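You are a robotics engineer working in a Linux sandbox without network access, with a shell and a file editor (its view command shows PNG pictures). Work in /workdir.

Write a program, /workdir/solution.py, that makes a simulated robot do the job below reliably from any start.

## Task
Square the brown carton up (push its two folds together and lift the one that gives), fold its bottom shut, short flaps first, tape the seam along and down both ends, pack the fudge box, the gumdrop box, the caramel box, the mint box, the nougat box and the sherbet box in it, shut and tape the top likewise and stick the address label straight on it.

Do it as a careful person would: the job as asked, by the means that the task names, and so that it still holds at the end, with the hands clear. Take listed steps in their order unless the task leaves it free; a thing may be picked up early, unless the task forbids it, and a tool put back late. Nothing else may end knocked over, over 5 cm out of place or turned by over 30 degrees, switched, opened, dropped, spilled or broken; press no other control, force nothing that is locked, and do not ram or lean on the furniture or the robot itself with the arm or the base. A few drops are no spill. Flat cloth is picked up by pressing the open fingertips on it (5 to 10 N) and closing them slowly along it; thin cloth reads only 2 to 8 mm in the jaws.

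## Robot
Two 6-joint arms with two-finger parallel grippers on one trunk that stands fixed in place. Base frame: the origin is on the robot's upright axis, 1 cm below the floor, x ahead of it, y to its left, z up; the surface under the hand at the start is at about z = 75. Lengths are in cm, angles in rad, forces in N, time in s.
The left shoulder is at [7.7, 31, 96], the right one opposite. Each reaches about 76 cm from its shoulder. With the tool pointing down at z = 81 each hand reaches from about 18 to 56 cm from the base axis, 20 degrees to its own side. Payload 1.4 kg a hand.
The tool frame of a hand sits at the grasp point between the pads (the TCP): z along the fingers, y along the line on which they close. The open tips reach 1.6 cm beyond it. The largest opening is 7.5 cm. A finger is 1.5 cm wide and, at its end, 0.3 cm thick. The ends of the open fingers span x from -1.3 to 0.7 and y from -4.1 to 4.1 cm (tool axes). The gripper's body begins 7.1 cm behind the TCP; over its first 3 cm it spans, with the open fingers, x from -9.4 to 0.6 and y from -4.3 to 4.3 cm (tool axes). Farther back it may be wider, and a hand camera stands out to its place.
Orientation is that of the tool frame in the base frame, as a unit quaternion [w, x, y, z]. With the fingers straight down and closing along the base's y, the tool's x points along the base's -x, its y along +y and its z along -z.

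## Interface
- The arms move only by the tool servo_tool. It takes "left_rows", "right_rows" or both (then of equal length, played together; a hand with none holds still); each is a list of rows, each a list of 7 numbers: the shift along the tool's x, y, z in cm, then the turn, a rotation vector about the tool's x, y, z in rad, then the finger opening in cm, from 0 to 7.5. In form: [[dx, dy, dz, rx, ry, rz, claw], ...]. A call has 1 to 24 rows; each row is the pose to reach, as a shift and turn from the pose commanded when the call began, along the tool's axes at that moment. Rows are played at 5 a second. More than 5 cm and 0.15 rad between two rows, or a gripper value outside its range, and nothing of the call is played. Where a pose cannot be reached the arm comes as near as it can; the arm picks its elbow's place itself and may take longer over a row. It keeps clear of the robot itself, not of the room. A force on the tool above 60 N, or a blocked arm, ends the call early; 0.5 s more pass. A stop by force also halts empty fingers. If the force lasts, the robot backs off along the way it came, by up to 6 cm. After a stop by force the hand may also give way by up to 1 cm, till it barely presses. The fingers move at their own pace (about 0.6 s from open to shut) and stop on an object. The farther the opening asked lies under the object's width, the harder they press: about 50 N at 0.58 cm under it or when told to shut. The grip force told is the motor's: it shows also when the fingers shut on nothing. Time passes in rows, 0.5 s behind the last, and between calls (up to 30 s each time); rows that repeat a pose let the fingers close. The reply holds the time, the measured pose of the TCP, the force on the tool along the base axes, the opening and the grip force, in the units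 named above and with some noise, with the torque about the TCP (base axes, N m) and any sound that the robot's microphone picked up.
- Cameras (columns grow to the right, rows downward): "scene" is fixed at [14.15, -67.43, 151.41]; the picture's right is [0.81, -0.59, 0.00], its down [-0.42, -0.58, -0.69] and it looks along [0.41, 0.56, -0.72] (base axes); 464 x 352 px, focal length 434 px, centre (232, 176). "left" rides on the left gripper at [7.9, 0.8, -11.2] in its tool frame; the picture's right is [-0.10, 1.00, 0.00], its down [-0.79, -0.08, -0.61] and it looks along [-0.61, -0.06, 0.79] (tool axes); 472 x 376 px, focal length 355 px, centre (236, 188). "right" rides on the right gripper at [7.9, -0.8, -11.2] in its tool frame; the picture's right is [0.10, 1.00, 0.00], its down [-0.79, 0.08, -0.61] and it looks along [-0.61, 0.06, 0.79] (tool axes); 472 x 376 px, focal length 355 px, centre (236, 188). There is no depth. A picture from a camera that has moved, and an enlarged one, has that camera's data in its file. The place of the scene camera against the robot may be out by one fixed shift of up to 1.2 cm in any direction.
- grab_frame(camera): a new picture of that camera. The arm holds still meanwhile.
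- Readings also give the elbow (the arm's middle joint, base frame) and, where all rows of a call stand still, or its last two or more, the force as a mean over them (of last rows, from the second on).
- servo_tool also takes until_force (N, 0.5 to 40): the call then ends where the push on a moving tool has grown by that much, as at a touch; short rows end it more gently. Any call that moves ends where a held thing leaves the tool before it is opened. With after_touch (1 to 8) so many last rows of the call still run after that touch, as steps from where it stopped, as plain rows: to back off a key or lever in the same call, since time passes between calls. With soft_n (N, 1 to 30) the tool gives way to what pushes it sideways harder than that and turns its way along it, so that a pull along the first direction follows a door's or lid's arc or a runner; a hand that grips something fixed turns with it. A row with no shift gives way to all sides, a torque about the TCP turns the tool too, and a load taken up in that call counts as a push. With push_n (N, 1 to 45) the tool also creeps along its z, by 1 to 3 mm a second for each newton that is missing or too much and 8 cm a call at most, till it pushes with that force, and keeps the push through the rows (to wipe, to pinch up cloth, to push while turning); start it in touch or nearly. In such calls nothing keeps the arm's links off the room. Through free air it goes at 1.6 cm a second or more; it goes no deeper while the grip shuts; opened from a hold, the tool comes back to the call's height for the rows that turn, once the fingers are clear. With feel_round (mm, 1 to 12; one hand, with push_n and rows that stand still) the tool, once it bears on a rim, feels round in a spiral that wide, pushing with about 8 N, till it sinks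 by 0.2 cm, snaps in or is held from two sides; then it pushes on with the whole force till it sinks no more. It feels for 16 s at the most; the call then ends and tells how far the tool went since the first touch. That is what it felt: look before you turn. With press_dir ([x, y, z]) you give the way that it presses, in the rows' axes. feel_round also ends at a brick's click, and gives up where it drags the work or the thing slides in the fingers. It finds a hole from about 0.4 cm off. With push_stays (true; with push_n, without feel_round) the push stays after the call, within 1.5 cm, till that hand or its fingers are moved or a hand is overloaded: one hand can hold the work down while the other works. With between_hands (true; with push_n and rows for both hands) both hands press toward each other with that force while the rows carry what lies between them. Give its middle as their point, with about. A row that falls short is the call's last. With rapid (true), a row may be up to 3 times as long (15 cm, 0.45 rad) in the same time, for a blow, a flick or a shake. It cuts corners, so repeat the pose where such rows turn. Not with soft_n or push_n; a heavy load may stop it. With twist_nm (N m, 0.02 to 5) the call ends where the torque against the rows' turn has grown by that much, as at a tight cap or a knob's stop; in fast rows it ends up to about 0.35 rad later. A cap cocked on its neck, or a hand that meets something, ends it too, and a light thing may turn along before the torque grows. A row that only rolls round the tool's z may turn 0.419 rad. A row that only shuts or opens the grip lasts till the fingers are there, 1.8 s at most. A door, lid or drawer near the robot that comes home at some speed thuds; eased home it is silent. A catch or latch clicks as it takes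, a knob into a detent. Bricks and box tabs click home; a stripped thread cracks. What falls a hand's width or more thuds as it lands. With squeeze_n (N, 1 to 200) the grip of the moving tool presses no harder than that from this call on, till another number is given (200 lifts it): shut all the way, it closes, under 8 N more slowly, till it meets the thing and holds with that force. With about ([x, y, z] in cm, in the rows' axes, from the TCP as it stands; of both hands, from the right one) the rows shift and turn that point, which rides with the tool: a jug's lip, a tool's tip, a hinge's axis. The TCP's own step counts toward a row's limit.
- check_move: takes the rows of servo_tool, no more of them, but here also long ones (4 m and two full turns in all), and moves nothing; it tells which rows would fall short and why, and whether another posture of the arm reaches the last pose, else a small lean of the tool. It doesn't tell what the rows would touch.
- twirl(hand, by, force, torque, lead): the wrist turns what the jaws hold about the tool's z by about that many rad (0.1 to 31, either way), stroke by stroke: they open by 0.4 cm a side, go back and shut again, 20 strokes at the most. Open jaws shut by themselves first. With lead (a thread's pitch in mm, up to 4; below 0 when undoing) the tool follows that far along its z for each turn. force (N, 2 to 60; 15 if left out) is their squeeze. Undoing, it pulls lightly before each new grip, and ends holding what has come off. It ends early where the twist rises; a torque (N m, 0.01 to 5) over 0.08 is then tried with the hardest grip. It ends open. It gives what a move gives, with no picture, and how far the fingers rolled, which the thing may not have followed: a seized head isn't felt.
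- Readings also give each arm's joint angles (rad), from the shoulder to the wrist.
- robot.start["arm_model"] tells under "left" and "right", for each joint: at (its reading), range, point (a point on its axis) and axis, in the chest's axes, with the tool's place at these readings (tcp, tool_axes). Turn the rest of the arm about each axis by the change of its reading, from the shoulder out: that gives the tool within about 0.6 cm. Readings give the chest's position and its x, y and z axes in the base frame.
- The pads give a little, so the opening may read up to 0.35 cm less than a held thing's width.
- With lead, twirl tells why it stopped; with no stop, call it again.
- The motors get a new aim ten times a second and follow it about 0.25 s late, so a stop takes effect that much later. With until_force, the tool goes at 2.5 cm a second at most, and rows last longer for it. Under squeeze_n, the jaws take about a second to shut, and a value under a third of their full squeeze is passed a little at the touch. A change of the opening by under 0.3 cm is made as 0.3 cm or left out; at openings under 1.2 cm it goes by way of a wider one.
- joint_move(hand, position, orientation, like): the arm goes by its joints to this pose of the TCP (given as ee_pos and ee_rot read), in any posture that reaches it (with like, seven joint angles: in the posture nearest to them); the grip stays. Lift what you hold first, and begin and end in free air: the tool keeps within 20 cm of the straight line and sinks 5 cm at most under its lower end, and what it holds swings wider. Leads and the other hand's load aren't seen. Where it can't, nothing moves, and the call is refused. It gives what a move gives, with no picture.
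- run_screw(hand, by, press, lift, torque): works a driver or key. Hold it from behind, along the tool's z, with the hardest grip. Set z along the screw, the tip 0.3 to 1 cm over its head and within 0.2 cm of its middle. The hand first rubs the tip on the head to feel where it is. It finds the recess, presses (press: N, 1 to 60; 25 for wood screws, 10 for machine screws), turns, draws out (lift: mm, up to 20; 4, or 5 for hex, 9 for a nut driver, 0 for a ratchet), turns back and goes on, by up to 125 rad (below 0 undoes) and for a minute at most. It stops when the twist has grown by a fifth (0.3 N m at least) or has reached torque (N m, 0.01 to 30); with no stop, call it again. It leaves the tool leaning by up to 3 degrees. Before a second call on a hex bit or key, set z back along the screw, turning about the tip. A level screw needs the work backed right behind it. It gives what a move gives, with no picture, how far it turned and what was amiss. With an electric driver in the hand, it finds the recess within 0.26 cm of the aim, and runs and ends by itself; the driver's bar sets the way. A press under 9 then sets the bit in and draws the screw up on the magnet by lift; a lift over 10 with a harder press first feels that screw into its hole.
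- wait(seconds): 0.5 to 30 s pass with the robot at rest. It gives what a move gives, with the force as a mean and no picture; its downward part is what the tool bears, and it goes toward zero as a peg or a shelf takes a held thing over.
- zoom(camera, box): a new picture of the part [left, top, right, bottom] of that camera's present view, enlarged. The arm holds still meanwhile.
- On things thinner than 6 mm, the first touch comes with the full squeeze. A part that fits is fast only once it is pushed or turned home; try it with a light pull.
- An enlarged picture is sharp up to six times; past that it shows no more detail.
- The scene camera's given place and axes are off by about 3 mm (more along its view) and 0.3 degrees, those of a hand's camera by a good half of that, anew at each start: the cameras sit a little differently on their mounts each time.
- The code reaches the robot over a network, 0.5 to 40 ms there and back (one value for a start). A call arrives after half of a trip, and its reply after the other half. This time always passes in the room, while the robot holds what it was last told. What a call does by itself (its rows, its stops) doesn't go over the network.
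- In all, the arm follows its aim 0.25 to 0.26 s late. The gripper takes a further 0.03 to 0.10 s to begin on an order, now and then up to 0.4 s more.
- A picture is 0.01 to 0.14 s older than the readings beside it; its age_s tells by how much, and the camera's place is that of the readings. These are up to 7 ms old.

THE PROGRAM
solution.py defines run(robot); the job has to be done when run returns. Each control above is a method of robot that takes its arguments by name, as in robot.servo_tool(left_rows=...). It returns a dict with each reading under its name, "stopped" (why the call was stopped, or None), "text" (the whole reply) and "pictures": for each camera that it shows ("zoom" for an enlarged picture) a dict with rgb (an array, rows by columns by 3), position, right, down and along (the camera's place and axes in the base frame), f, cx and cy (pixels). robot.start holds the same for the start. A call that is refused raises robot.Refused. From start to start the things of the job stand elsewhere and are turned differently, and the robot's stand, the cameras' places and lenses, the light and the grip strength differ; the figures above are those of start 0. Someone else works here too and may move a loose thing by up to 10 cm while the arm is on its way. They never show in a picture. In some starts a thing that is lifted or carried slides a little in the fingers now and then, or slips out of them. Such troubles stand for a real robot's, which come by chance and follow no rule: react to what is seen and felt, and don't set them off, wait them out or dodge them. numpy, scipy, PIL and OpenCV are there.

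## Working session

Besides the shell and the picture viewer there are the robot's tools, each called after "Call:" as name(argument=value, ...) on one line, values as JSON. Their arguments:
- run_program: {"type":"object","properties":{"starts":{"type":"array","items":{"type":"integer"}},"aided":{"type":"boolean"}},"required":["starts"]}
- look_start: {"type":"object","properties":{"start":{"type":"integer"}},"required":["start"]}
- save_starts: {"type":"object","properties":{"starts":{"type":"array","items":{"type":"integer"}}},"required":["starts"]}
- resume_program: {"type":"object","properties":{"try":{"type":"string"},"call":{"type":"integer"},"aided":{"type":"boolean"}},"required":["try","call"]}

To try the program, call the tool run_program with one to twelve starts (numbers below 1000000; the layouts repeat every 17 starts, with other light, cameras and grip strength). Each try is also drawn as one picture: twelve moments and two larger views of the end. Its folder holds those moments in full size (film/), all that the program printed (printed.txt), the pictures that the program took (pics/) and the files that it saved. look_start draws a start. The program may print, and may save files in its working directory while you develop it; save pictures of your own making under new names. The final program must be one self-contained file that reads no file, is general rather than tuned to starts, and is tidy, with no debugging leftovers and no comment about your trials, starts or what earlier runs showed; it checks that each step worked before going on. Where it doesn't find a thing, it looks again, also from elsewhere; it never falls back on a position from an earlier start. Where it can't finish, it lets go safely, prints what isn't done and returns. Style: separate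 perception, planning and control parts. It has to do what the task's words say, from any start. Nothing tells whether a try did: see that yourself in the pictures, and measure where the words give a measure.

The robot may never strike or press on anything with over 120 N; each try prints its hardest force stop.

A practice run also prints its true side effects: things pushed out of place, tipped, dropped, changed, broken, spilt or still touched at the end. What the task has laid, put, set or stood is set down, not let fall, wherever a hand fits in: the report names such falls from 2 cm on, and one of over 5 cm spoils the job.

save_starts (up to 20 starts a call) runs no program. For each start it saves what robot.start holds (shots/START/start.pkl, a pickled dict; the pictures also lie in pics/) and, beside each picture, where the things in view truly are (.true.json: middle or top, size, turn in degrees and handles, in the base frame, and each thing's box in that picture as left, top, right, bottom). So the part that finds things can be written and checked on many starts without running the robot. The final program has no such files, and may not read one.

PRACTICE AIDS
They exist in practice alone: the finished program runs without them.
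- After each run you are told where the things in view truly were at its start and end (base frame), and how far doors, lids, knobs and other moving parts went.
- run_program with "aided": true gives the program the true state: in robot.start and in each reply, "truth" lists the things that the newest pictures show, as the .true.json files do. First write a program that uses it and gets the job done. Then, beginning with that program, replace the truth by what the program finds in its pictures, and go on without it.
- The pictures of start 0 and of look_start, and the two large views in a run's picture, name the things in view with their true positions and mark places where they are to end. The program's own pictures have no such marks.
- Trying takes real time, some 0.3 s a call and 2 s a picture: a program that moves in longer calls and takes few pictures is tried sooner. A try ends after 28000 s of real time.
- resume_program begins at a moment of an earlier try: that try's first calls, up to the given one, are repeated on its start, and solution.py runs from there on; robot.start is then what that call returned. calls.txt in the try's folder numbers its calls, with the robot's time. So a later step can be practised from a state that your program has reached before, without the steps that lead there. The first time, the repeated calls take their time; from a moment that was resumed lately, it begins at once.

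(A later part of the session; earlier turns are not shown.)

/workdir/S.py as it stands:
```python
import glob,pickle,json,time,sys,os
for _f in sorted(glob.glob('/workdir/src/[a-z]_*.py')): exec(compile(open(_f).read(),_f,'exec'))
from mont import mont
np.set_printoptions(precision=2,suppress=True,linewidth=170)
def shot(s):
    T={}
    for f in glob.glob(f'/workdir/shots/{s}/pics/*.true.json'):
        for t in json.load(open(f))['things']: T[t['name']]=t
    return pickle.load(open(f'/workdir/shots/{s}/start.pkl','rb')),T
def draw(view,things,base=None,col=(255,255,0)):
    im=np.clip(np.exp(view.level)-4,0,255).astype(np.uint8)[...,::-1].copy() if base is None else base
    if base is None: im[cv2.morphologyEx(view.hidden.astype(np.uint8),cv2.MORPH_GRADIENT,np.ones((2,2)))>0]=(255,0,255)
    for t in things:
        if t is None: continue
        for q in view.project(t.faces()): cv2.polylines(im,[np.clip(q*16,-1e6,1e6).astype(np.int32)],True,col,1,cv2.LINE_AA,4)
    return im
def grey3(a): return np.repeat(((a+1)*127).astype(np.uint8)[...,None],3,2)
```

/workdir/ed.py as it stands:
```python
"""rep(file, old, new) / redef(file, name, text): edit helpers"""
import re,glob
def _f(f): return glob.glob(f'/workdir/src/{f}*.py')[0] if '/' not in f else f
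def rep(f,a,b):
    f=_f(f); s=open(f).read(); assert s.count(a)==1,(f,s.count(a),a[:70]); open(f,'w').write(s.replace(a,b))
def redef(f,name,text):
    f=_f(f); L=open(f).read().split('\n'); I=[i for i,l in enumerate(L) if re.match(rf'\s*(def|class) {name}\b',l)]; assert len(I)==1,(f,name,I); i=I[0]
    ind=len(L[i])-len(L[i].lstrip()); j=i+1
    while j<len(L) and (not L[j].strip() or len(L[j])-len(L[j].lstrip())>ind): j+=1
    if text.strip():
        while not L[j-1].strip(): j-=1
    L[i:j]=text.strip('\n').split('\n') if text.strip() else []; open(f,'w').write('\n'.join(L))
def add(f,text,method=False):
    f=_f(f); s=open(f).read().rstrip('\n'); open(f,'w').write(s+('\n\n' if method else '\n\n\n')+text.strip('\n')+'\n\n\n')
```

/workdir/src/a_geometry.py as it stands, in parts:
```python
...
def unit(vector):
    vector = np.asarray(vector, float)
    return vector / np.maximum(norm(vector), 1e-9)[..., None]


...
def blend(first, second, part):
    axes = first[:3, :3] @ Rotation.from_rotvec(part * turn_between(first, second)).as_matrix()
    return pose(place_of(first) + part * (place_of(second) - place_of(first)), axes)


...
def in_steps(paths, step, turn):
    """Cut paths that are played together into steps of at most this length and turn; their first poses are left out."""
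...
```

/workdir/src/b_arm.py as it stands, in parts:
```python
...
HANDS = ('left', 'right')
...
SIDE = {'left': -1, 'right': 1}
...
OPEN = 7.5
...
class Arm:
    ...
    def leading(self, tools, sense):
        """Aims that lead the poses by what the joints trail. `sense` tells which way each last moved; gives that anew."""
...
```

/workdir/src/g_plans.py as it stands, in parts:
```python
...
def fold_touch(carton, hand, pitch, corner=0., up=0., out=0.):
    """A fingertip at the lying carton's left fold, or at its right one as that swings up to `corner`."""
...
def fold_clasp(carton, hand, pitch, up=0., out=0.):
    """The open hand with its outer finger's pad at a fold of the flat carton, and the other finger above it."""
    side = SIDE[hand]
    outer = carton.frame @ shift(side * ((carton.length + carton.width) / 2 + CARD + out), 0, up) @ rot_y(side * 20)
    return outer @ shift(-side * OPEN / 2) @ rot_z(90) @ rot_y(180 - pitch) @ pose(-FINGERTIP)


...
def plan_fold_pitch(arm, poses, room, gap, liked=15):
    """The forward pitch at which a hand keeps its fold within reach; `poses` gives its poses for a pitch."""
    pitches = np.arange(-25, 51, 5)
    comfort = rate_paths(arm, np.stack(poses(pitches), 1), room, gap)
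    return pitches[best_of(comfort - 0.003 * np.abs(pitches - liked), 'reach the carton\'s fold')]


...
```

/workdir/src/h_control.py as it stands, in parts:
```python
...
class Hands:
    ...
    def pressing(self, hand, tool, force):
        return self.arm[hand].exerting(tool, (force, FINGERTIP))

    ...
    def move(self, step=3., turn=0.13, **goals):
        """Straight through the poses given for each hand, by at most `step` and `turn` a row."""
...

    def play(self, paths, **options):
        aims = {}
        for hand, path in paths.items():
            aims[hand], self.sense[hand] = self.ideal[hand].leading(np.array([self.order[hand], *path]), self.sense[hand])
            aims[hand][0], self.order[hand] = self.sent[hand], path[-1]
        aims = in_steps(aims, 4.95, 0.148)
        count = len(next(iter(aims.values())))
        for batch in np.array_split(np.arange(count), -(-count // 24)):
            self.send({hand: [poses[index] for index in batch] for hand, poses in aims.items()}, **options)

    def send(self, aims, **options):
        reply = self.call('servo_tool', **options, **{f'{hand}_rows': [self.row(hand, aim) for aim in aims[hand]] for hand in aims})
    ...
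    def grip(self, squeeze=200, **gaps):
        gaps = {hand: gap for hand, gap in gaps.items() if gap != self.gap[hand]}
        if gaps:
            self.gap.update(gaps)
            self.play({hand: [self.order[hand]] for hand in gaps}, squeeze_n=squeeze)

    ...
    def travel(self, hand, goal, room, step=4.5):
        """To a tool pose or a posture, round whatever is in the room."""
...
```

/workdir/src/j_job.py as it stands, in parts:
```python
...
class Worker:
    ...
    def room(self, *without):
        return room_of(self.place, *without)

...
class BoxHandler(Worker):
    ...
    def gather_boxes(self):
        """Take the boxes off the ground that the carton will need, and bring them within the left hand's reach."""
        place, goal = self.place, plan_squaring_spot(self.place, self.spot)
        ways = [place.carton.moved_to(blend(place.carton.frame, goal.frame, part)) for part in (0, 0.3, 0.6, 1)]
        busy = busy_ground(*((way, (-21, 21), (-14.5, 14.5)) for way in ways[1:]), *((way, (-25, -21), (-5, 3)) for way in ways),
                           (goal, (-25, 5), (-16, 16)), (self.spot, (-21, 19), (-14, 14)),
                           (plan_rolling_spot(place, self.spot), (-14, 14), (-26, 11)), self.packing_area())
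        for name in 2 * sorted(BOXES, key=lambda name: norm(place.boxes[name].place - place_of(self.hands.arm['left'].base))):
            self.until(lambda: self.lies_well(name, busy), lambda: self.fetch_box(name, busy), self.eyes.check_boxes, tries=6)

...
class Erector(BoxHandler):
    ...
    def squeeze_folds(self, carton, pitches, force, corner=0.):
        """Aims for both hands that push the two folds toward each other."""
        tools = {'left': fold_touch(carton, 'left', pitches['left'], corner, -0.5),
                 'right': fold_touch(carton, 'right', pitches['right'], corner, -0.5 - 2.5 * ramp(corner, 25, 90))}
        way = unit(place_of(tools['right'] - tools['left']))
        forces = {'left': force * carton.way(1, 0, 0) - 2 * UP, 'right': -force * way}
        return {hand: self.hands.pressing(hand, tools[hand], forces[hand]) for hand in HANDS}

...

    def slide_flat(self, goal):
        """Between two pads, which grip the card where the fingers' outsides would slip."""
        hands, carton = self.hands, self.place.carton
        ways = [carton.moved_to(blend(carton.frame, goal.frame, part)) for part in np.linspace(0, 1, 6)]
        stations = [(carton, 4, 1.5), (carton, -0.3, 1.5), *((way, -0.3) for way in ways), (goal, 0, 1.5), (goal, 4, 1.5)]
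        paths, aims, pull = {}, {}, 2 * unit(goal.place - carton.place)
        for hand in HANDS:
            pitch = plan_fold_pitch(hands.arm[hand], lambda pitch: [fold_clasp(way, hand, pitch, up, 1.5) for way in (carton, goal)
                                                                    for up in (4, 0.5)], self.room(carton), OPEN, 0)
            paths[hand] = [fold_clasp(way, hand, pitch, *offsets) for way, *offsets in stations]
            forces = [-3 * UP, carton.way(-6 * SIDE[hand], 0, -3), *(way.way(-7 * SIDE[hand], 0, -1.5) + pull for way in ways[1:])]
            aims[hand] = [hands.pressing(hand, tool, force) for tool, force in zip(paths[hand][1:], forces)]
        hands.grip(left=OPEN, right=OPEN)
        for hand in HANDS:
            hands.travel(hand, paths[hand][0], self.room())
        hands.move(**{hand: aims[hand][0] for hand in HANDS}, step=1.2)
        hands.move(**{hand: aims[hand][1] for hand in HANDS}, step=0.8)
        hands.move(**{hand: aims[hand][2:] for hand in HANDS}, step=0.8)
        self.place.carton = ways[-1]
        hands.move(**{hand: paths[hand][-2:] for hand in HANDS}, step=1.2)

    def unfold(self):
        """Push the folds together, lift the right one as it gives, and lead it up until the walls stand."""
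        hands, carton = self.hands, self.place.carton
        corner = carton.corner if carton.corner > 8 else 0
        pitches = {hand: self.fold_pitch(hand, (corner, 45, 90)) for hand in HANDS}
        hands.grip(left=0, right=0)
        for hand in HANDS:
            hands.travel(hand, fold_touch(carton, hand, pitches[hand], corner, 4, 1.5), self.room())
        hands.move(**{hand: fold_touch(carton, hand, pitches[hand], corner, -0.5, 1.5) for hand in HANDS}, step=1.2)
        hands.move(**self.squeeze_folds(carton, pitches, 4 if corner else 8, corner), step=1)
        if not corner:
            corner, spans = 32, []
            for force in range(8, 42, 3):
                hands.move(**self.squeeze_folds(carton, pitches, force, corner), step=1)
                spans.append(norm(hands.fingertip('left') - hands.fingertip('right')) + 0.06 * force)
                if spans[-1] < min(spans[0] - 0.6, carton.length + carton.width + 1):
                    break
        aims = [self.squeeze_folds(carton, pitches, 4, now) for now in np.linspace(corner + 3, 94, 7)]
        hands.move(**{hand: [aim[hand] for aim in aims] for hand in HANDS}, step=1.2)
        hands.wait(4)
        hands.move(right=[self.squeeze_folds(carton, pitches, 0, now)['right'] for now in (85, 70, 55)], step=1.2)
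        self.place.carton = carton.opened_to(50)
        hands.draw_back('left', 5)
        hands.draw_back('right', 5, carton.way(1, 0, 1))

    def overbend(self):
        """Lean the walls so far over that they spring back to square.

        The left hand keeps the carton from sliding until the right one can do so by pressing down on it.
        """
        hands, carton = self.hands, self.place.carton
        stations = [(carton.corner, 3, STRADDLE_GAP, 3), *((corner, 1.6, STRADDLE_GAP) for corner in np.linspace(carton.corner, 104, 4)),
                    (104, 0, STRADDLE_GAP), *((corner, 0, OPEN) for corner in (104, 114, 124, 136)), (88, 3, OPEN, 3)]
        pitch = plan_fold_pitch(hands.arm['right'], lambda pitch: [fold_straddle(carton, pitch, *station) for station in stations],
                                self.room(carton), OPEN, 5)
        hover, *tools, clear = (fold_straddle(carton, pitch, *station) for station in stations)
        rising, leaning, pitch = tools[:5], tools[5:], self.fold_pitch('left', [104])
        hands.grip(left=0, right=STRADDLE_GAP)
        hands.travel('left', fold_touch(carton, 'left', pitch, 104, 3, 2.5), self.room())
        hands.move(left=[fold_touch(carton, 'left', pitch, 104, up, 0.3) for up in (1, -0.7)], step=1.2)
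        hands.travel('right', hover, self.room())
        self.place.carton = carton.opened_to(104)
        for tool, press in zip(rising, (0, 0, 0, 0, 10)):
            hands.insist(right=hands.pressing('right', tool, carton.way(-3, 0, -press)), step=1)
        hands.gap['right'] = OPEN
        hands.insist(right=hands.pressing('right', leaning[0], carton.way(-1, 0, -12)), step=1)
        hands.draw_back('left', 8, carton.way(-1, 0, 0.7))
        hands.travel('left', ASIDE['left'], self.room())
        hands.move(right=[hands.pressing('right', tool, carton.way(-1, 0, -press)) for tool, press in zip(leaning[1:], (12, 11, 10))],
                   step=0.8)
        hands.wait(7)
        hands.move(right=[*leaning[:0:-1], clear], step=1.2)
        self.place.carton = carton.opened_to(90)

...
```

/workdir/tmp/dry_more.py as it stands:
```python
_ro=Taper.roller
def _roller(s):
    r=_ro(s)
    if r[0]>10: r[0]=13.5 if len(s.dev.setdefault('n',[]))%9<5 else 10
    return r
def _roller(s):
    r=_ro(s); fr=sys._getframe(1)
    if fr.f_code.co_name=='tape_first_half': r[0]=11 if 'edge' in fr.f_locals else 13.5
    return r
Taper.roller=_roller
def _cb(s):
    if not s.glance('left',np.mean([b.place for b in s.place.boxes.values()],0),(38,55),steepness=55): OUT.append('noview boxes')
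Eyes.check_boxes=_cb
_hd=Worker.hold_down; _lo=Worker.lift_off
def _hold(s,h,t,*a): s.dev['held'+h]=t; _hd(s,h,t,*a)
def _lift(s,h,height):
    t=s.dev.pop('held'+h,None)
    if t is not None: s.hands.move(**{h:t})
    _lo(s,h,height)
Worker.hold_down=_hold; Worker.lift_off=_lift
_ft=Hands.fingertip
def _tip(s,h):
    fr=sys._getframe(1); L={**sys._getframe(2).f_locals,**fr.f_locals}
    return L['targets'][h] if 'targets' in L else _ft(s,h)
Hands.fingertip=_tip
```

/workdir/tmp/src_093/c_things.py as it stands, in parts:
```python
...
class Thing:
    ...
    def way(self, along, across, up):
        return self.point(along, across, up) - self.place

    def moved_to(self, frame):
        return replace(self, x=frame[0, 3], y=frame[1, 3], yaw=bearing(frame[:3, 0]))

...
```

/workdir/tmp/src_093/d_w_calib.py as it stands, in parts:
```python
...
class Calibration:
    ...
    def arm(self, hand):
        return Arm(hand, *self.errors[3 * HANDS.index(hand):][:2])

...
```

```bash
cd /workdir && export PYTHONPATH=$PYTHONPATH:. OMP_NUM_THREADS=1 OPENBLAS_NUM_THREADS=1; python - <<'E'
from ed import *
redef('h_','play','''    def play(self, paths, **options):
        aims = {}
        for hand, path in paths.items():
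            aims[hand], self.sense[hand] = self.ideal[hand].leading(np.array([self.order[hand], *path]), self.sense[hand])
            aims[hand][0] = self.sent[hand]
        aims = in_steps(aims, 4.95, 0.148)
        count = len(next(iter(aims.values())))
        for batch in np.array_split(np.arange(count), -(-count // 24)):
            self.send({hand: [poses[index] for index in batch] for hand, poses in aims.items()}, **options)
        self.order.update({hand: path[-1] for hand, path in paths.items()})
''')
rep('j_',"""pitches['left'], corner, -0.5),""","""pitches['left'], corner, -0.25),""")
rep('j_',"""corner, -0.5 - 2.5 * ramp""","""corner, -0.25 - 2.75 * ramp""")
rep('j_',"""        hands.move(**{hand: fold_touch(carton, hand, pitches[hand], corner, -0.5, 1.5) for hand in HANDS}, step=1.2)
        hands.move(**self.squeeze_folds(carton, pitches, 4 if corner else 8, corner), step=1)
""","""        hands.move(**{hand: fold_touch(carton, hand, pitches[hand], corner, -0.25, 1.5) for hand in HANDS}, step=1.2)
        for force in (2, 4 if corner else 8):
            hands.move(**self.squeeze_folds(carton, pitches, force, corner), step=1)
""")
rep('j_',"""for up in (1, -0.7)], step=1.2)""","""for up in (1, -0.5)], step=1.2)""")
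redef('j_','slide_flat','''    def slide_flat(self, goal):
        """Between two pads, which grip the card where the fingers' outsides would slip."""
        hands, carton = self.hands, self.place.carton
        ways = [carton.moved_to(blend(carton.frame, goal.frame, part)) for part in np.linspace(0, 1, 6)]
        stations = [(carton, 4, 1.5), (carton, -0.1, 1.5), *((way, -0.1) for way in (carton, *ways)), (goal, 0.3, 1.5), (goal, 4, 1.5)]
        paths, aims, pull = {}, {}, 2 * unit(goal.place - carton.place)
        for hand in HANDS:
            pitch = plan_fold_pitch(hands.arm[hand], lambda pitch: [fold_clasp(way, hand, pitch, up, 1.5) for way in (carton, goal)
                                                                    for up in (4, 0.5)], self.room(carton), OPEN, 0)
            paths[hand] = [fold_clasp(way, hand, pitch, *offsets) for way, *offsets in stations]
            forces = [*(carton.way(-push * SIDE[hand], 0, -2.5) for push in (0, 2, 6)),
                      *(way.way(-7 * SIDE[hand], 0, -1.5) + pull for way in ways[1:])]
            aims[hand] = [hands.pressing(hand, tool, force) for tool, force in zip(paths[hand][1:], forces)]
        hands.grip(left=OPEN, right=OPEN)
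        for hand in HANDS:
            hands.travel(hand, paths[hand][0], self.room())
        for stage in (slice(1), slice(1, 3), slice(3, None)):
            hands.move(**{hand: aims[hand][stage] for hand in HANDS}, step=0.8)
        self.place.carton = ways[-1]
        hands.move(**{hand: paths[hand][-2:] for hand in HANDS}, step=1.2)
''')
rep('j_',"self.eyes.check_boxes, tries=6)","self.eyes.check_boxes, tries=9)")
E
./build && (python dry.py 0 1 2 3 4 5 6 7 8 > tmp/d1.txt 2>&1 & python dry.py 9 10 11 12 13 14 15 16 > tmp/d2.txt 2>&1; wait; cat tmp/d1.txt tmp/d2.txt | cut -c1-200)
```

```text
0 (45,-16,-48) 45s real
1 (45,-14,-45) 42s real
2 (41,-5,-40) 45s real
3 (42,-6,-40) 41s real
4 (42,-6,-40) 49s real
5 (42,-6,-42) 49s real
6 (42,-6,-40) 44s real
7 (42,-6,-40) 40s real
8 (42,-6,-40) 23s real
9 (46,-11,-43) 46s real
10 (43,-12,-44) 45s real
11 (41,-6,-42) 47s real
12 (42,-6,-41) 50s real
13 (42,-6,-41) 43s real
14 (45,-11,-43) 48s real
15 (41,-6,-42) 38s real
16 (43,-6,-38) 38s real
```

```bash
cd /workdir && echo '{"trace":["press_near_flap","slide_standing"]}' > dev.json
```

```text
(no output)
```

Call:
run_program(starts=[0,1,6,7,8,9,11,12,13,14,15,16], aided=true)

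```text
start 0: the program ran to its end; ended at 441 s after 272 calls; force stops 0; side effects: none; picture: runs/094_start0/film.png
truly, at the start (base frame, cm): brown carton middle [47.1, -13.5, 75.1], turned -98.0 degrees; fudge box middle [38.7, 12.8, 76.7], turned -3.0 degrees; brown carton inside top [42.6, -12.9, 83.8], turned -98.0 degrees; gumdrop box middle [43.8, 29.8, 76.4], turned -14.0 degrees; caramel box middle [67.9, 15.6, 76.6], turned -75.0 degrees; mint box middle [53.1, 19.8, 76.1], turned 42.0 degrees; nougat box middle [74.0, -3.4, 76.4], turned -162.0 degrees; sherbet box middle [66.1, 30.1, 76.5], turned 49.0 degrees; address label middle [63.0, -40.9, 82.5], turned -94.0 degrees; brown carton left bottom flap middle [38.6, -8.8, 75.8], turned to 0.0 degrees (shut 90.0, open 0.0); brown carton front bottom flap middle [37.8, -12.2, 75.1], turned to 0.0 degrees (shut 90.0, open 0.0); brown carton left wall middle [47.5, -10.0, 75.8], turned to 2.0 degrees (shut 90.0, open 0.0); brown carton back bottom flap middle [35.5, -29.1, 76.1], turned to 0.0 degrees (shut 90.0, open 0.0); brown carton right bottom flap middle [35.4, -32.6, 75.4], turned to -0.0 degrees (shut 90.0, open 0.0); brown carton back wall middle [44.8, -30.3, 76.1], turned to 178.0 degrees (shut 90.0, open 0.0); brown carton left top flap middle [56.4, -11.2, 75.8], turned to 0.0 degrees (shut 90.0, open 0.0)
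truly, at the end (base frame, cm): fudge box middle [48.2, 45.8, 76.7], turned 112.0 degrees; brown carton inside top [42.6, -12.9, 83.8], turned -98.0 degrees; gumdrop box middle [43.8, 29.8, 76.4], turned -14.0 degrees; caramel box middle [39.6, 41.6, 76.6], turned -76.0 degrees; mint box middle [52.7, 36.9, 76.1], turned 100.0 degrees; nougat box middle [81.4, 17.8, 76.4], turned 153.0 degrees; sherbet box middle [66.1, 30.1, 76.5], turned 49.0 degrees; address label middle [63.0, -40.9, 82.5], turned -94.0 degrees
truly, parts that move: brown carton left bottom flap turns from 90 (shut) to 0 (open) degrees: 0 at the start, 0 to 0 on the way, 0 at the end; brown carton front bottom flap turns from 90 (shut) to 0 (open) degrees: 0 at the start, 0 to 0 on the way, 0 at the end; brown carton left wall turns from 90 (shut) to 0 (open) degrees: 2 at the start, 2 to 2 on the way, 2 at the end; brown carton back bottom flap turns from 90 (shut) to 0 (open) degrees: 0 at the start, 0 to 0 on the way, 0 at the end; brown carton right bottom flap turns from 90 (shut) to 0 (open) degrees: -0 at the start, -0 to -0 on the way, -0 at the end; brown carton back wall turns from 90 (shut) to 0 (open) degrees: 178 at the start, 178 to 178 on the way, 178 at the end; brown carton left top flap turns from 90 (shut) to 0 (open) degrees: 0 at the start, 0 to 0 on the way, 0 at the end; brown carton front top flap turns from 90 (shut) to 0 (open) degrees: 0 at the start, 0 to 0 on the way, 0 at the end
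228 Trying again: there is no way to get at the nougat box
240 Trying again: there is no way to get at the nougat box
252 Trying again: there is no way to get at the nougat box
264 Trying again: there is no way to get at the nougat box
FAILED make room for the carton 271 NoWay('there is no way to get at the nougat box') fetch_box:2274 < <lambda>:2294 < until:2132 < until:2139 < gather_boxes:2294

start 1: the program ran to its end; ended at 483 s after 299 calls; force stops 0; side effects: parcel mints broken; parcel nougat broken; picture: runs/094_start1/film.png
truly, at the start (base frame, cm): brown carton middle [46.5, -4.1, 74.3], turned -95.0 degrees; fudge box middle [42.2, 34.6, 75.9], turned 44.0 degrees; brown carton inside top [42.1, -3.7, 83.0], turned -95.0 degrees; gumdrop box middle [64.3, 24.8, 75.6], turned 28.0 degrees; caramel box middle [53.7, 21.0, 75.8], turned -161.0 degrees; mint box middle [40.2, 19.8, 75.3], turned 95.0 degrees; nougat box middle [65.6, -2.1, 75.6], turned 171.0 degrees; sherbet box middle [74.4, 9.6, 75.7], turned -69.0 degrees; address label middle [61.4, -41.0, 81.7], turned -95.0 degrees; brown carton left bottom flap middle [37.8, 0.2, 75.0], turned to 0.0 degrees (shut 90.0, open 0.0); brown carton front bottom flap middle [37.2, -3.3, 74.3], turned to 0.0 degrees (shut 90.0, open 0.0); brown carton left wall middle [46.8, -0.6, 75.0], turned to 2.0 degrees (shut 90.0, open 0.0); red tape gun middle [44.2, -52.7, 77.0], turned 5.0 degrees; brown carton left top flap middle [55.8, -1.4, 75.0], turned to 0.0 degrees (shut 90.0, open 0.0); brown carton right bottom flap middle [35.8, -23.7, 74.6], turned to -0.0 degrees (shut 90.0, open 0.0); brown carton back bottom flap middle [35.7, -20.2, 75.3], turned to 0.0 degrees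 (shut 90.0, open 0.0)
truly, at the end (base frame, cm): brown carton middle [46.6, -3.8, 74.3], turned -95.0 degrees; fudge box middle [42.2, 34.6, 75.9], turned 44.0 degrees; brown carton inside top [42.2, -3.5, 83.0], turned -95.0 degrees; gumdrop box middle [64.3, 24.8, 75.6], turned 28.0 degrees; caramel box middle [51.5, 40.7, 75.8], turned -76.0 degrees; mint box middle [45.6, 48.4, 75.3], turned 115.0 degrees; nougat box middle [65.2, 0.8, 75.6], turned 124.0 degrees; sherbet box middle [74.4, 9.6, 75.7], turned -69.0 degrees; address label middle [61.4, -41.0, 81.7], turned -95.0 degrees; brown carton left top flap middle [55.9, -1.0, 75.0], turned to 0.3 degrees (shut 90.0, open 0.0); brown carton front top flap middle [56.0, -4.6, 74.3], turned to -0.0 degrees (shut 90.0, open 0.0); brown carton left wall middle [46.9, -0.3, 75.0], turned to 2.0 degrees (shut 90.0, open 0.0); leaflet middle [88.8, -6.2, 87.4], turned -95.0 degrees; brown carton back top flap middle [54.6, -21.5, 75.3], turned to 0.4 degrees (shut 90.0, open 0.0); brown carton back wall middle [45.3, -20.7, 75.3], turned to 178.0 degrees (shut 90.0, open 0.0); brown carton left bottom flap middle [37.9, 0.4, 75.0], turned to 0.0 degrees (shut 90.0, open 0.0)
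truly, parts that move: brown carton left bottom flap turns from 90 (shut) to 0 (open) degrees: 0 at the start, 0 to 0 on the way, 0 at the end; brown carton front bottom flap turns from 90 (shut) to 0 (open) degrees: 0 at the start, 0 to 0 on the way, 0 at the end; brown carton left wall turns from 90 (shut) to 0 (open) degrees: 2 at the start, 2 to 2 on the way, 2 at the end; brown carton left top flap turns from 90 (shut) to 0 (open) degrees: 0 at the start, 0 to 0.3 on the way, 0.3 at the end; brown carton right bottom flap turns from 90 (shut) to 0 (open) degrees: -0 at the start, -0 to -0 on the way, -0 at the end; brown carton back bottom flap turns from 90 (shut) to 0 (open) degrees: 0 at the start, 0 to 0 on the way, 0 at the end; brown carton right wall turns from 90 (shut) to 0 (open) degrees: 2 at the start, 2 to 2 on the way, 2 at the end; brown carton back wall turns from 90 (shut) to 0 (open) degrees: 178 at the start, 178 to 178 on the way, 178 at the end
141 Trying again: a move was cut short (stopped in row 5 (right hand): the held thing left the tool; the commanded pose is now the measured one)
181 Trying again: a move was cut short (stopped in row 4 (right hand): the held thing left the tool; the commanded pose is now the measured one)
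206 Trying again: a move was cut short (stopped in row 5 (right hand): the held thing left the tool; the commanded pose is now the measured one)
245 Trying again: a move was cut short (stopped in row 5 (right hand): the held thing left the tool; the commanded pose is now the measured one)
278 Trying again: a move was cut short (stopped in row 5 (right hand): the held thing left the tool; the commanded pose is now the measured one)
FAILED make room for the carton 298 Trouble('a move was cut short (stopped in row 5 (right hand): the held thing left the tool; the commanded pose is now the measured one)') send:1813 < play:1803 < move:1775 < _move:3034 < take_box:2213

start 6: the program ran to its end; ended at 1249 s after 737 calls; force stops 0; side effects: none; picture: runs/094_start6/film.png
truly, at the start (base frame, cm): brown carton middle [45.2, -4.4, 74.2], turned -111.0 degrees; fudge box middle [27.3, 17.7, 75.6], turned -115.0 degrees; brown carton inside top [41.0, -2.8, 82.8], turned -111.0 degrees; gumdrop box middle [29.5, 27.8, 75.3], turned -112.0 degrees; caramel box middle [41.0, 22.1, 75.5], turned -98.0 degrees; mint box middle [63.0, 19.7, 75.0], turned -176.0 degrees; nougat box middle [50.8, 17.8, 75.3], turned -84.0 degrees; sherbet box middle [41.2, 35.2, 75.4], turned 2.0 degrees; address label middle [64.1, -36.0, 81.5], turned -113.0 degrees; brown carton back bottom flap middle [30.4, -16.9, 75.1], turned to 0.0 degrees (shut 90.0, open 0.0); brown carton right bottom flap middle [29.5, -20.4, 74.5], turned to -0.0 degrees (shut 90.0, open 0.0); brown carton back wall middle [39.2, -20.3, 75.1], turned to 178.0 degrees (shut 90.0, open 0.0); brown carton front bottom flap middle [36.4, -1.0, 74.2], turned to 0.0 degrees (shut 90.0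, open 0.0); brown carton left bottom flap middle [38.0, 2.1, 74.8], turned to 0.0 degrees (shut 90.0, open 0.0); brown carton right wall middle [37.9, -23.6, 74.5], turned to 2.0 degrees (shut 90.0, open 0.0); brown carton left wall middle [46.4, -1.1, 74.8], turned to 2.0 degrees (shut 90.0, open 0.0)
truly, at the end (base frame, cm): brown carton middle [37.6, 19.6, 79.2], turned -29.0 degrees; fudge box middle [34.0, 49.5, 75.6], turned -55.0 degrees; brown carton inside top [33.4, 12.1, 74.8], turned -29.0 degrees; gumdrop box middle [48.5, 49.3, 75.3], turned -66.0 degrees; caramel box middle [50.2, 40.5, 75.5], turned -76.0 degrees; mint box middle [40.7, 44.6, 75.0], turned -38.0 degrees; nougat box middle [51.7, 30.0, 75.3], turned -90.0 degrees; address label middle [64.1, -36.0, 81.5], turned -113.0 degrees; brown carton left top flap middle [22.9, 17.9, 88.2], turned to -1.3 degrees (shut 90.0, open 0.0); brown carton front top flap middle [37.8, 19.9, 88.6], turned to -4.1 degrees (shut 90.0, open 0.0); brown carton back top flap middle [29.7, 4.2, 88.6], turned to 1.1 degrees (shut 90.0, open 0.0); brown carton left wall middle [23.0, 17.8, 79.2], turned to 87.9 degrees (shut 90.0, open 0.0); brown carton right top flap middle [44.3, 6.0, 88.2], turned to -0.2 degrees (shut 90.0, open 0.0); brown carton back wall middle [29.7, 4.2, 79.2], turned to 92.1 degrees (shut 90.0, open 0.0); brown carton left bottom flap middle [26.9, 15.9, 74.6], turned to 90.4 degrees (shut 90.0, open 0.0); brown carton front bottom flap middle [35.5, 15.9, 74.2], turned to 90.2 degrees (shut 90.0, open 0.0)
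truly, parts that move: brown carton back bottom flap turns from 90 (shut) to 0 (open) degrees: 0 at the start, -24 to 90.5 on the way, 90.3 at the end; brown carton right bottom flap turns from 90 (shut) to 0 (open) degrees: -0 at the start, -0.6 to 159.2 on the way, 93.7 at the end; brown carton back wall turns from 90 (shut) to 0 (open) degrees: 178 at the start, 45 to 178 on the way, 92.1 at the end; brown carton front bottom flap turns from 90 (shut) to 0 (open) degrees: 0 at the start, -4.3 to 90.4 on the way, 90.2 at the end; brown carton left bottom flap turns from 90 (shut) to 0 (open) degrees: 0 at the start, -0.8 to 158.7 on the way, 90.4 at the end; brown carton right wall turns from 90 (shut) to 0 (open) degrees: 2 at the start, 2 to 135 on the way, 87.9 at the end; brown carton left wall turns from 90 (shut) to 0 (open) degrees: 2 at the start, 2 to 122.1 on the way, 87.9 at the end; brown carton left top flap turns from 90 (shut) to 0 (open) degrees: 0 at the start, -6.4 to 0.5 on the way, -1.3 at the end
91 Trying again: the gumdrop box has been moved
202 Trying again: a move was cut short (stopped in row 4 (left hand): the held thing left the tool; the commanded pose is now the measured one)
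489 Trying again: a move was cut short (stopped in row 19 (right hand): the held thing left the tool; the commanded pose is now the measured one)
FAILED spread the top flaps 736 Trouble('it did not work in several tries') until:2139 < shape:2144 < flare:2613 < spread_flaps:2618 < run:3072

start 7: the program ran to its end; ended at 1059 s after 633 calls; force stops 0; side effects: none; picture: runs/094_start7/film.png
truly, at the start (base frame, cm): brown carton middle [28.9, -15.3, 74.8], turned -89.0 degrees; fudge box middle [22.8, 5.4, 76.4], turned -159.0 degrees; brown carton inside top [24.5, -15.4, 83.5], turned -89.0 degrees; gumdrop box middle [23.9, 26.9, 76.1], turned 160.0 degrees; caramel box middle [33.2, 12.0, 76.3], turned 81.0 degrees; mint box middle [51.0, -12.5, 75.8], turned 180.0 degrees; nougat box middle [58.4, 13.0, 76.1], turned 2.0 degrees; sherbet box middle [39.7, 26.7, 76.2], turned 22.0 degrees; address label middle [49.4, -45.4, 82.2], turned -94.0 degrees; brown carton left wall middle [28.9, -11.8, 75.5], turned to 2.0 degrees (shut 90.0, open 0.0); brown carton left top flap middle [37.9, -11.7, 75.5], turned to 0.0 degrees (shut 90.0, open 0.0); brown carton left bottom flap middle [19.9, -12.0, 75.5], turned to 0.0 degrees (shut 90.0, open 0.0); brown carton front top flap middle [38.3, -15.2, 74.8], turned to 0.0 degrees (shut 90.0, open 0.0); brown carton front bottom flap middle [19.6, -15.5, 74.8], turned to 0.0 degrees (shut 90.0, open 0.0); brown carton back wall middle [29.2, -32.3, 75.8], turned to 178.0 degrees (shut 90.0, open 0.0); brown carton back top flap middle [38.6, -32.2, 75.8], turned to 0.0 degrees (shut 90.0, open 0.0)
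truly, at the end (base frame, cm): brown carton middle [39.7, 18.8, 79.9], turned -34.0 degrees; fudge box middle [51.0, 39.5, 76.4], turned -78.0 degrees; brown carton inside top [34.9, 11.6, 75.4], turned -34.0 degrees; gumdrop box middle [23.9, 26.9, 76.1], turned 160.0 degrees; caramel box middle [38.9, 39.4, 76.3], turned 106.0 degrees; mint box middle [60.4, 30.5, 75.8], turned -64.0 degrees; nougat box middle [49.6, 29.1, 76.1], turned 92.0 degrees; address label middle [49.4, -45.4, 82.2], turned -94.0 degrees; brown carton left top flap middle [24.9, 18.2, 88.9], turned to -1.3 degrees (shut 90.0, open 0.0); brown carton front top flap middle [39.9, 19.1, 89.2], turned to -4.4 degrees (shut 90.0, open 0.0); brown carton back top flap middle [30.6, 4.1, 89.3], turned to 1.0 degrees (shut 90.0, open 0.0); brown carton left wall middle [25.0, 18.1, 79.9], turned to 87.8 degrees (shut 90.0, open 0.0); brown carton right top flap middle [45.3, 4.6, 88.9], turned to -0.1 degrees (shut 90.0, open 0.0); brown carton back wall middle [30.6, 4.0, 79.9], turned to 92.2 degrees (shut 90.0, open 0.0); brown carton left bottom flap middle [28.7, 15.9, 75.2], turned to 90.0 degrees (shut 90.0, open 0.0); brown carton front bottom flap middle [37.3, 15.2, 74.8], turned to 90.2 degrees (shut 90.0, open 0.0)
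truly, parts that move: brown carton left wall turns from 90 (shut) to 0 (open) degrees: 2 at the start, 2 to 105.4 on the way, 87.8 at the end; brown carton left top flap turns from 90 (shut) to 0 (open) degrees: 0 at the start, -6.4 to 0.4 on the way, -1.3 at the end; brown carton left bottom flap turns from 90 (shut) to 0 (open) degrees: 0 at the start, -0.2 to 157.5 on the way, 90 at the end; brown carton front top flap turns from 90 (shut) to 0 (open) degrees: 0 at the start, -21.4 to 1.5 on the way, -4.4 at the end; brown carton front bottom flap turns from 90 (shut) to 0 (open) degrees: 0 at the start, -11.5 to 90.4 on the way, 90.2 at the end; brown carton back wall turns from 90 (shut) to 0 (open) degrees: 178 at the start, 45 to 178 on the way, 92.2 at the end; brown carton back top flap turns from 90 (shut) to 0 (open) degrees: 0 at the start, -0.2 to 2.8 on the way, 1 at the end; brown carton right bottom flap turns from 90 (shut) to 0 (open) degrees: -0 at the start, -0 to 160.1 on the way, 94.2 at the end
100 Trying again: the fudge box is not well in the hand
128 Trying again: a move was cut short (stopped in row 4 (left hand): the held thing left the tool; the commanded pose is now the measured one)
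152 Trying again: a move was cut short (stopped in row 4 (left hand): the held thing left the tool; the commanded pose is now the measured one)
201 Trying again: a move was cut short (stopped in row 14 (left hand): the held thing left the tool; the commanded pose is now the measured one)
FAILED spread the top flaps 632 Trouble('it did not work in several tries') until:2139 < shape:2144 < flare:2613 < spread_flaps:2618 < run:3072

start 8: the program ran to its end; ended at 1173 s after 676 calls; force stops 1, the hardest at 60 N; side effects: none; picture: runs/094_start8/film.png
truly, at the start (base frame, cm): brown carton middle [37.6, -18.5, 75.0], turned -105.0 degrees; fudge box middle [23.4, 3.3, 76.7], turned 134.0 degrees; brown carton inside top [33.3, -17.4, 83.7], turned -105.0 degrees; gumdrop box middle [29.7, 22.9, 76.4], turned -74.0 degrees; caramel box middle [46.5, 6.9, 76.6], turned 166.0 degrees; mint box middle [59.2, -0.8, 76.0], turned 99.0 degrees; nougat box middle [60.5, -10.2, 76.4], turned -6.0 degrees; sherbet box middle [32.9, 12.5, 76.5], turned 89.0 degrees; address label middle [58.2, -50.6, 82.4], turned -132.0 degrees; brown carton back bottom flap middle [24.1, -32.5, 76.0], turned to 0.0 degrees (shut 90.0, open 0.0); brown carton back wall middle [33.1, -34.9, 76.0], turned to 178.0 degrees (shut 90.0, open 0.0); brown carton front bottom flap middle [28.5, -16.1, 75.0], turned to 0.0 degrees (shut 90.0, open 0.0); brown carton left bottom flap middle [29.8, -12.8, 75.7], turned to 0.0 degrees (shut 90.0, open 0.0); brown carton left wall middle [38.5, -15.1, 75.7], turned to 2.0 degrees (shut 90.0, open 0.0); brown carton right bottom flap middle [23.5, -36.0, 75.3], turned to -0.0 degrees (shut 90.0, open 0.0); brown carton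 right wall middle [32.2, -38.3, 75.3], turned to 2.0 degrees (shut 90.0, open 0.0)
truly, at the end (base frame, cm): brown carton middle [38.7, 14.8, 80.1], turned -38.0 degrees; brown carton inside top [33.4, 8.0, 75.6], turned -38.0 degrees; gumdrop box middle [34.6, 36.2, 76.4], turned -77.0 degrees; caramel box middle [56.6, 34.4, 76.6], turned -84.0 degrees; mint box middle [59.9, 22.9, 76.0], turned 84.0 degrees; nougat box middle [36.0, 27.8, 76.4], turned 105.0 degrees; sherbet box middle [50.8, 25.6, 76.5], turned 85.0 degrees; address label middle [58.2, -50.6, 82.4], turned -132.0 degrees; brown carton left top flap middle [24.0, 15.3, 89.1], turned to -0.7 degrees (shut 90.0, open 0.0); brown carton front top flap middle [39.0, 15.1, 89.4], turned to -6.2 degrees (shut 90.0, open 0.0); brown carton back top flap middle [28.5, 0.8, 89.5], turned to 1.0 degrees (shut 90.0, open 0.0); brown carton left wall middle [24.0, 15.3, 80.1], turned to 87.7 degrees (shut 90.0, open 0.0); brown carton right top flap middle [43.2, 0.2, 89.1], turned to -0.2 degrees (shut 90.0, open 0.0); brown carton back wall middle [28.5, 0.7, 80.1], turned to 92.3 degrees (shut 90.0, open 0.0); brown carton left bottom flap middle [27.5, 12.8, 75.7], turned to 94.5 degrees (shut 90.0, open 0.0); brown carton front bottom flap middle [36.1, 11.4, 75.0], turned to 90.3 degrees (shut 90.0, open 0.0)
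truly, parts that move: brown carton back bottom flap turns from 90 (shut) to 0 (open) degrees: 0 at the start, -24.6 to 90.4 on the way, 90.3 at the end; brown carton back wall turns from 90 (shut) to 0 (open) degrees: 178 at the start, 45 to 178 on the way, 92.3 at the end; brown carton front bottom flap turns from 90 (shut) to 0 (open) degrees: 0 at the start, -10.9 to 90.5 on the way, 90.3 at the end; brown carton left bottom flap turns from 90 (shut) to 0 (open) degrees: 0 at the start, -0.5 to 163.9 on the way, 94.5 at the end; brown carton left wall turns from 90 (shut) to 0 (open) degrees: 2 at the start, 2 to 132.1 on the way, 87.7 at the end; brown carton right bottom flap turns from 90 (shut) to 0 (open) degrees: -0 at the start, -0.1 to 160 on the way, 95.2 at the end; brown carton right wall turns from 90 (shut) to 0 (open) degrees: 2 at the start, 2 to 135 on the way, 87.7 at the end; brown carton left top flap turns from 90 (shut) to 0 (open) degrees: 0 at the start, -6.7 to 1.7 on the way, -0.7 at the end
264 Trying again: a move was cut short (stopped in row 3 (left hand): the force on the tool passed its limit at 60 N (the readings are from after the stop); the commanded pose is now the measured one)
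FAILED spread the top flaps 675 Trouble('it did not work in several tries') until:2139 < shape:2144 < flare:2613 < spread_flaps:2618 < run:3072

start 9: the program ran to its end; ended at 950 s after 543 calls; force stops 0; side effects: none; picture: runs/094_start9/film.png
truly, at the start (base frame, cm): brown carton middle [47.4, -7.9, 73.6], turned -95.0 degrees; fudge box middle [37.1, 10.5, 75.2], turned 0.0 degrees; brown carton inside top [43.0, -7.5, 82.3], turned -95.0 degrees; gumdrop box middle [39.6, 21.1, 74.9], turned -3.0 degrees; caramel box middle [49.8, 20.9, 75.1], turned 105.0 degrees; mint box middle [71.9, 11.1, 74.6], turned -58.0 degrees; nougat box middle [51.1, 11.0, 74.9], turned 88.0 degrees; sherbet box middle [52.2, 33.8, 75.0], turned -160.0 degrees; address label middle [70.2, -36.0, 81.0], turned -91.0 degrees; brown carton back bottom flap middle [36.6, -24.0, 74.6], turned to 0.0 degrees (shut 90.0, open 0.0); brown carton front bottom flap middle [38.1, -7.1, 73.6], turned to 0.0 degrees (shut 90.0, open 0.0); brown carton left bottom flap middle [38.8, -3.6, 74.3], turned to 0.0 degrees (shut 90.0, open 0.0); brown carton right bottom flap middle [36.7, -27.5, 73.9], turned to -0.0 degrees (shut 90.0, open 0.0); brown carton back wall middle [46.0, -24.8, 74.6], turned to 178.0 degrees (shut 90.0, open 0.0); brown carton left wall middle [47.7, -4.4, 74.3], turned to 2.0 degrees (shut 90.0, open 0.0); brown carton right wall middle [45.7, -28.3, 73.9], turned to 2.0 degrees (shut 90.0, open 0.0)
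truly, at the end (base frame, cm): brown carton middle [56.2, -6.8, 91.0], turned -33.0 degrees; fudge box middle [40.1, 42.2, 75.2], turned 110.0 degrees; brown carton inside top [58.6, -3.1, 82.3], turned -33.0 degrees; gumdrop box middle [50.0, 43.4, 74.9], turned 108.0 degrees; caramel box middle [43.0, 31.6, 75.1], turned 93.0 degrees; mint box middle [62.2, 19.5, 74.6], turned -103.0 degrees; nougat box middle [60.8, 37.5, 74.9], turned 98.0 degrees; sherbet box middle [52.2, 33.8, 75.0], turned -160.0 degrees; address label middle [70.2, -36.0, 81.0], turned -91.0 degrees; brown carton left bottom flap middle [51.9, 0.9, 82.3], turned to 96.6 degrees (shut 90.0, open 0.0); brown carton left wall middle [46.0, -0.3, 82.3], turned to 89.5 degrees (shut 90.0, open 0.0); brown carton front top flap middle [51.1, -14.7, 90.9], turned to 1.6 degrees (shut 90.0, open 0.0); brown carton front bottom flap middle [58.9, -2.6, 86.7], turned to 90.2 degrees (shut 90.0, open 0.0); brown carton left top flap middle [41.2, -7.9, 82.3], turned to 1.0 degrees (shut 90.0, open 0.0); brown carton back bottom flap middle [59.0, -2.7, 77.9], turned to 90.2 degrees (shut 90.0, open 0.0); brown carton right bottom flap middle [65.4, -7.2, 82.3], turned to 90.0 degrees (shut 90.0, open 0.0)
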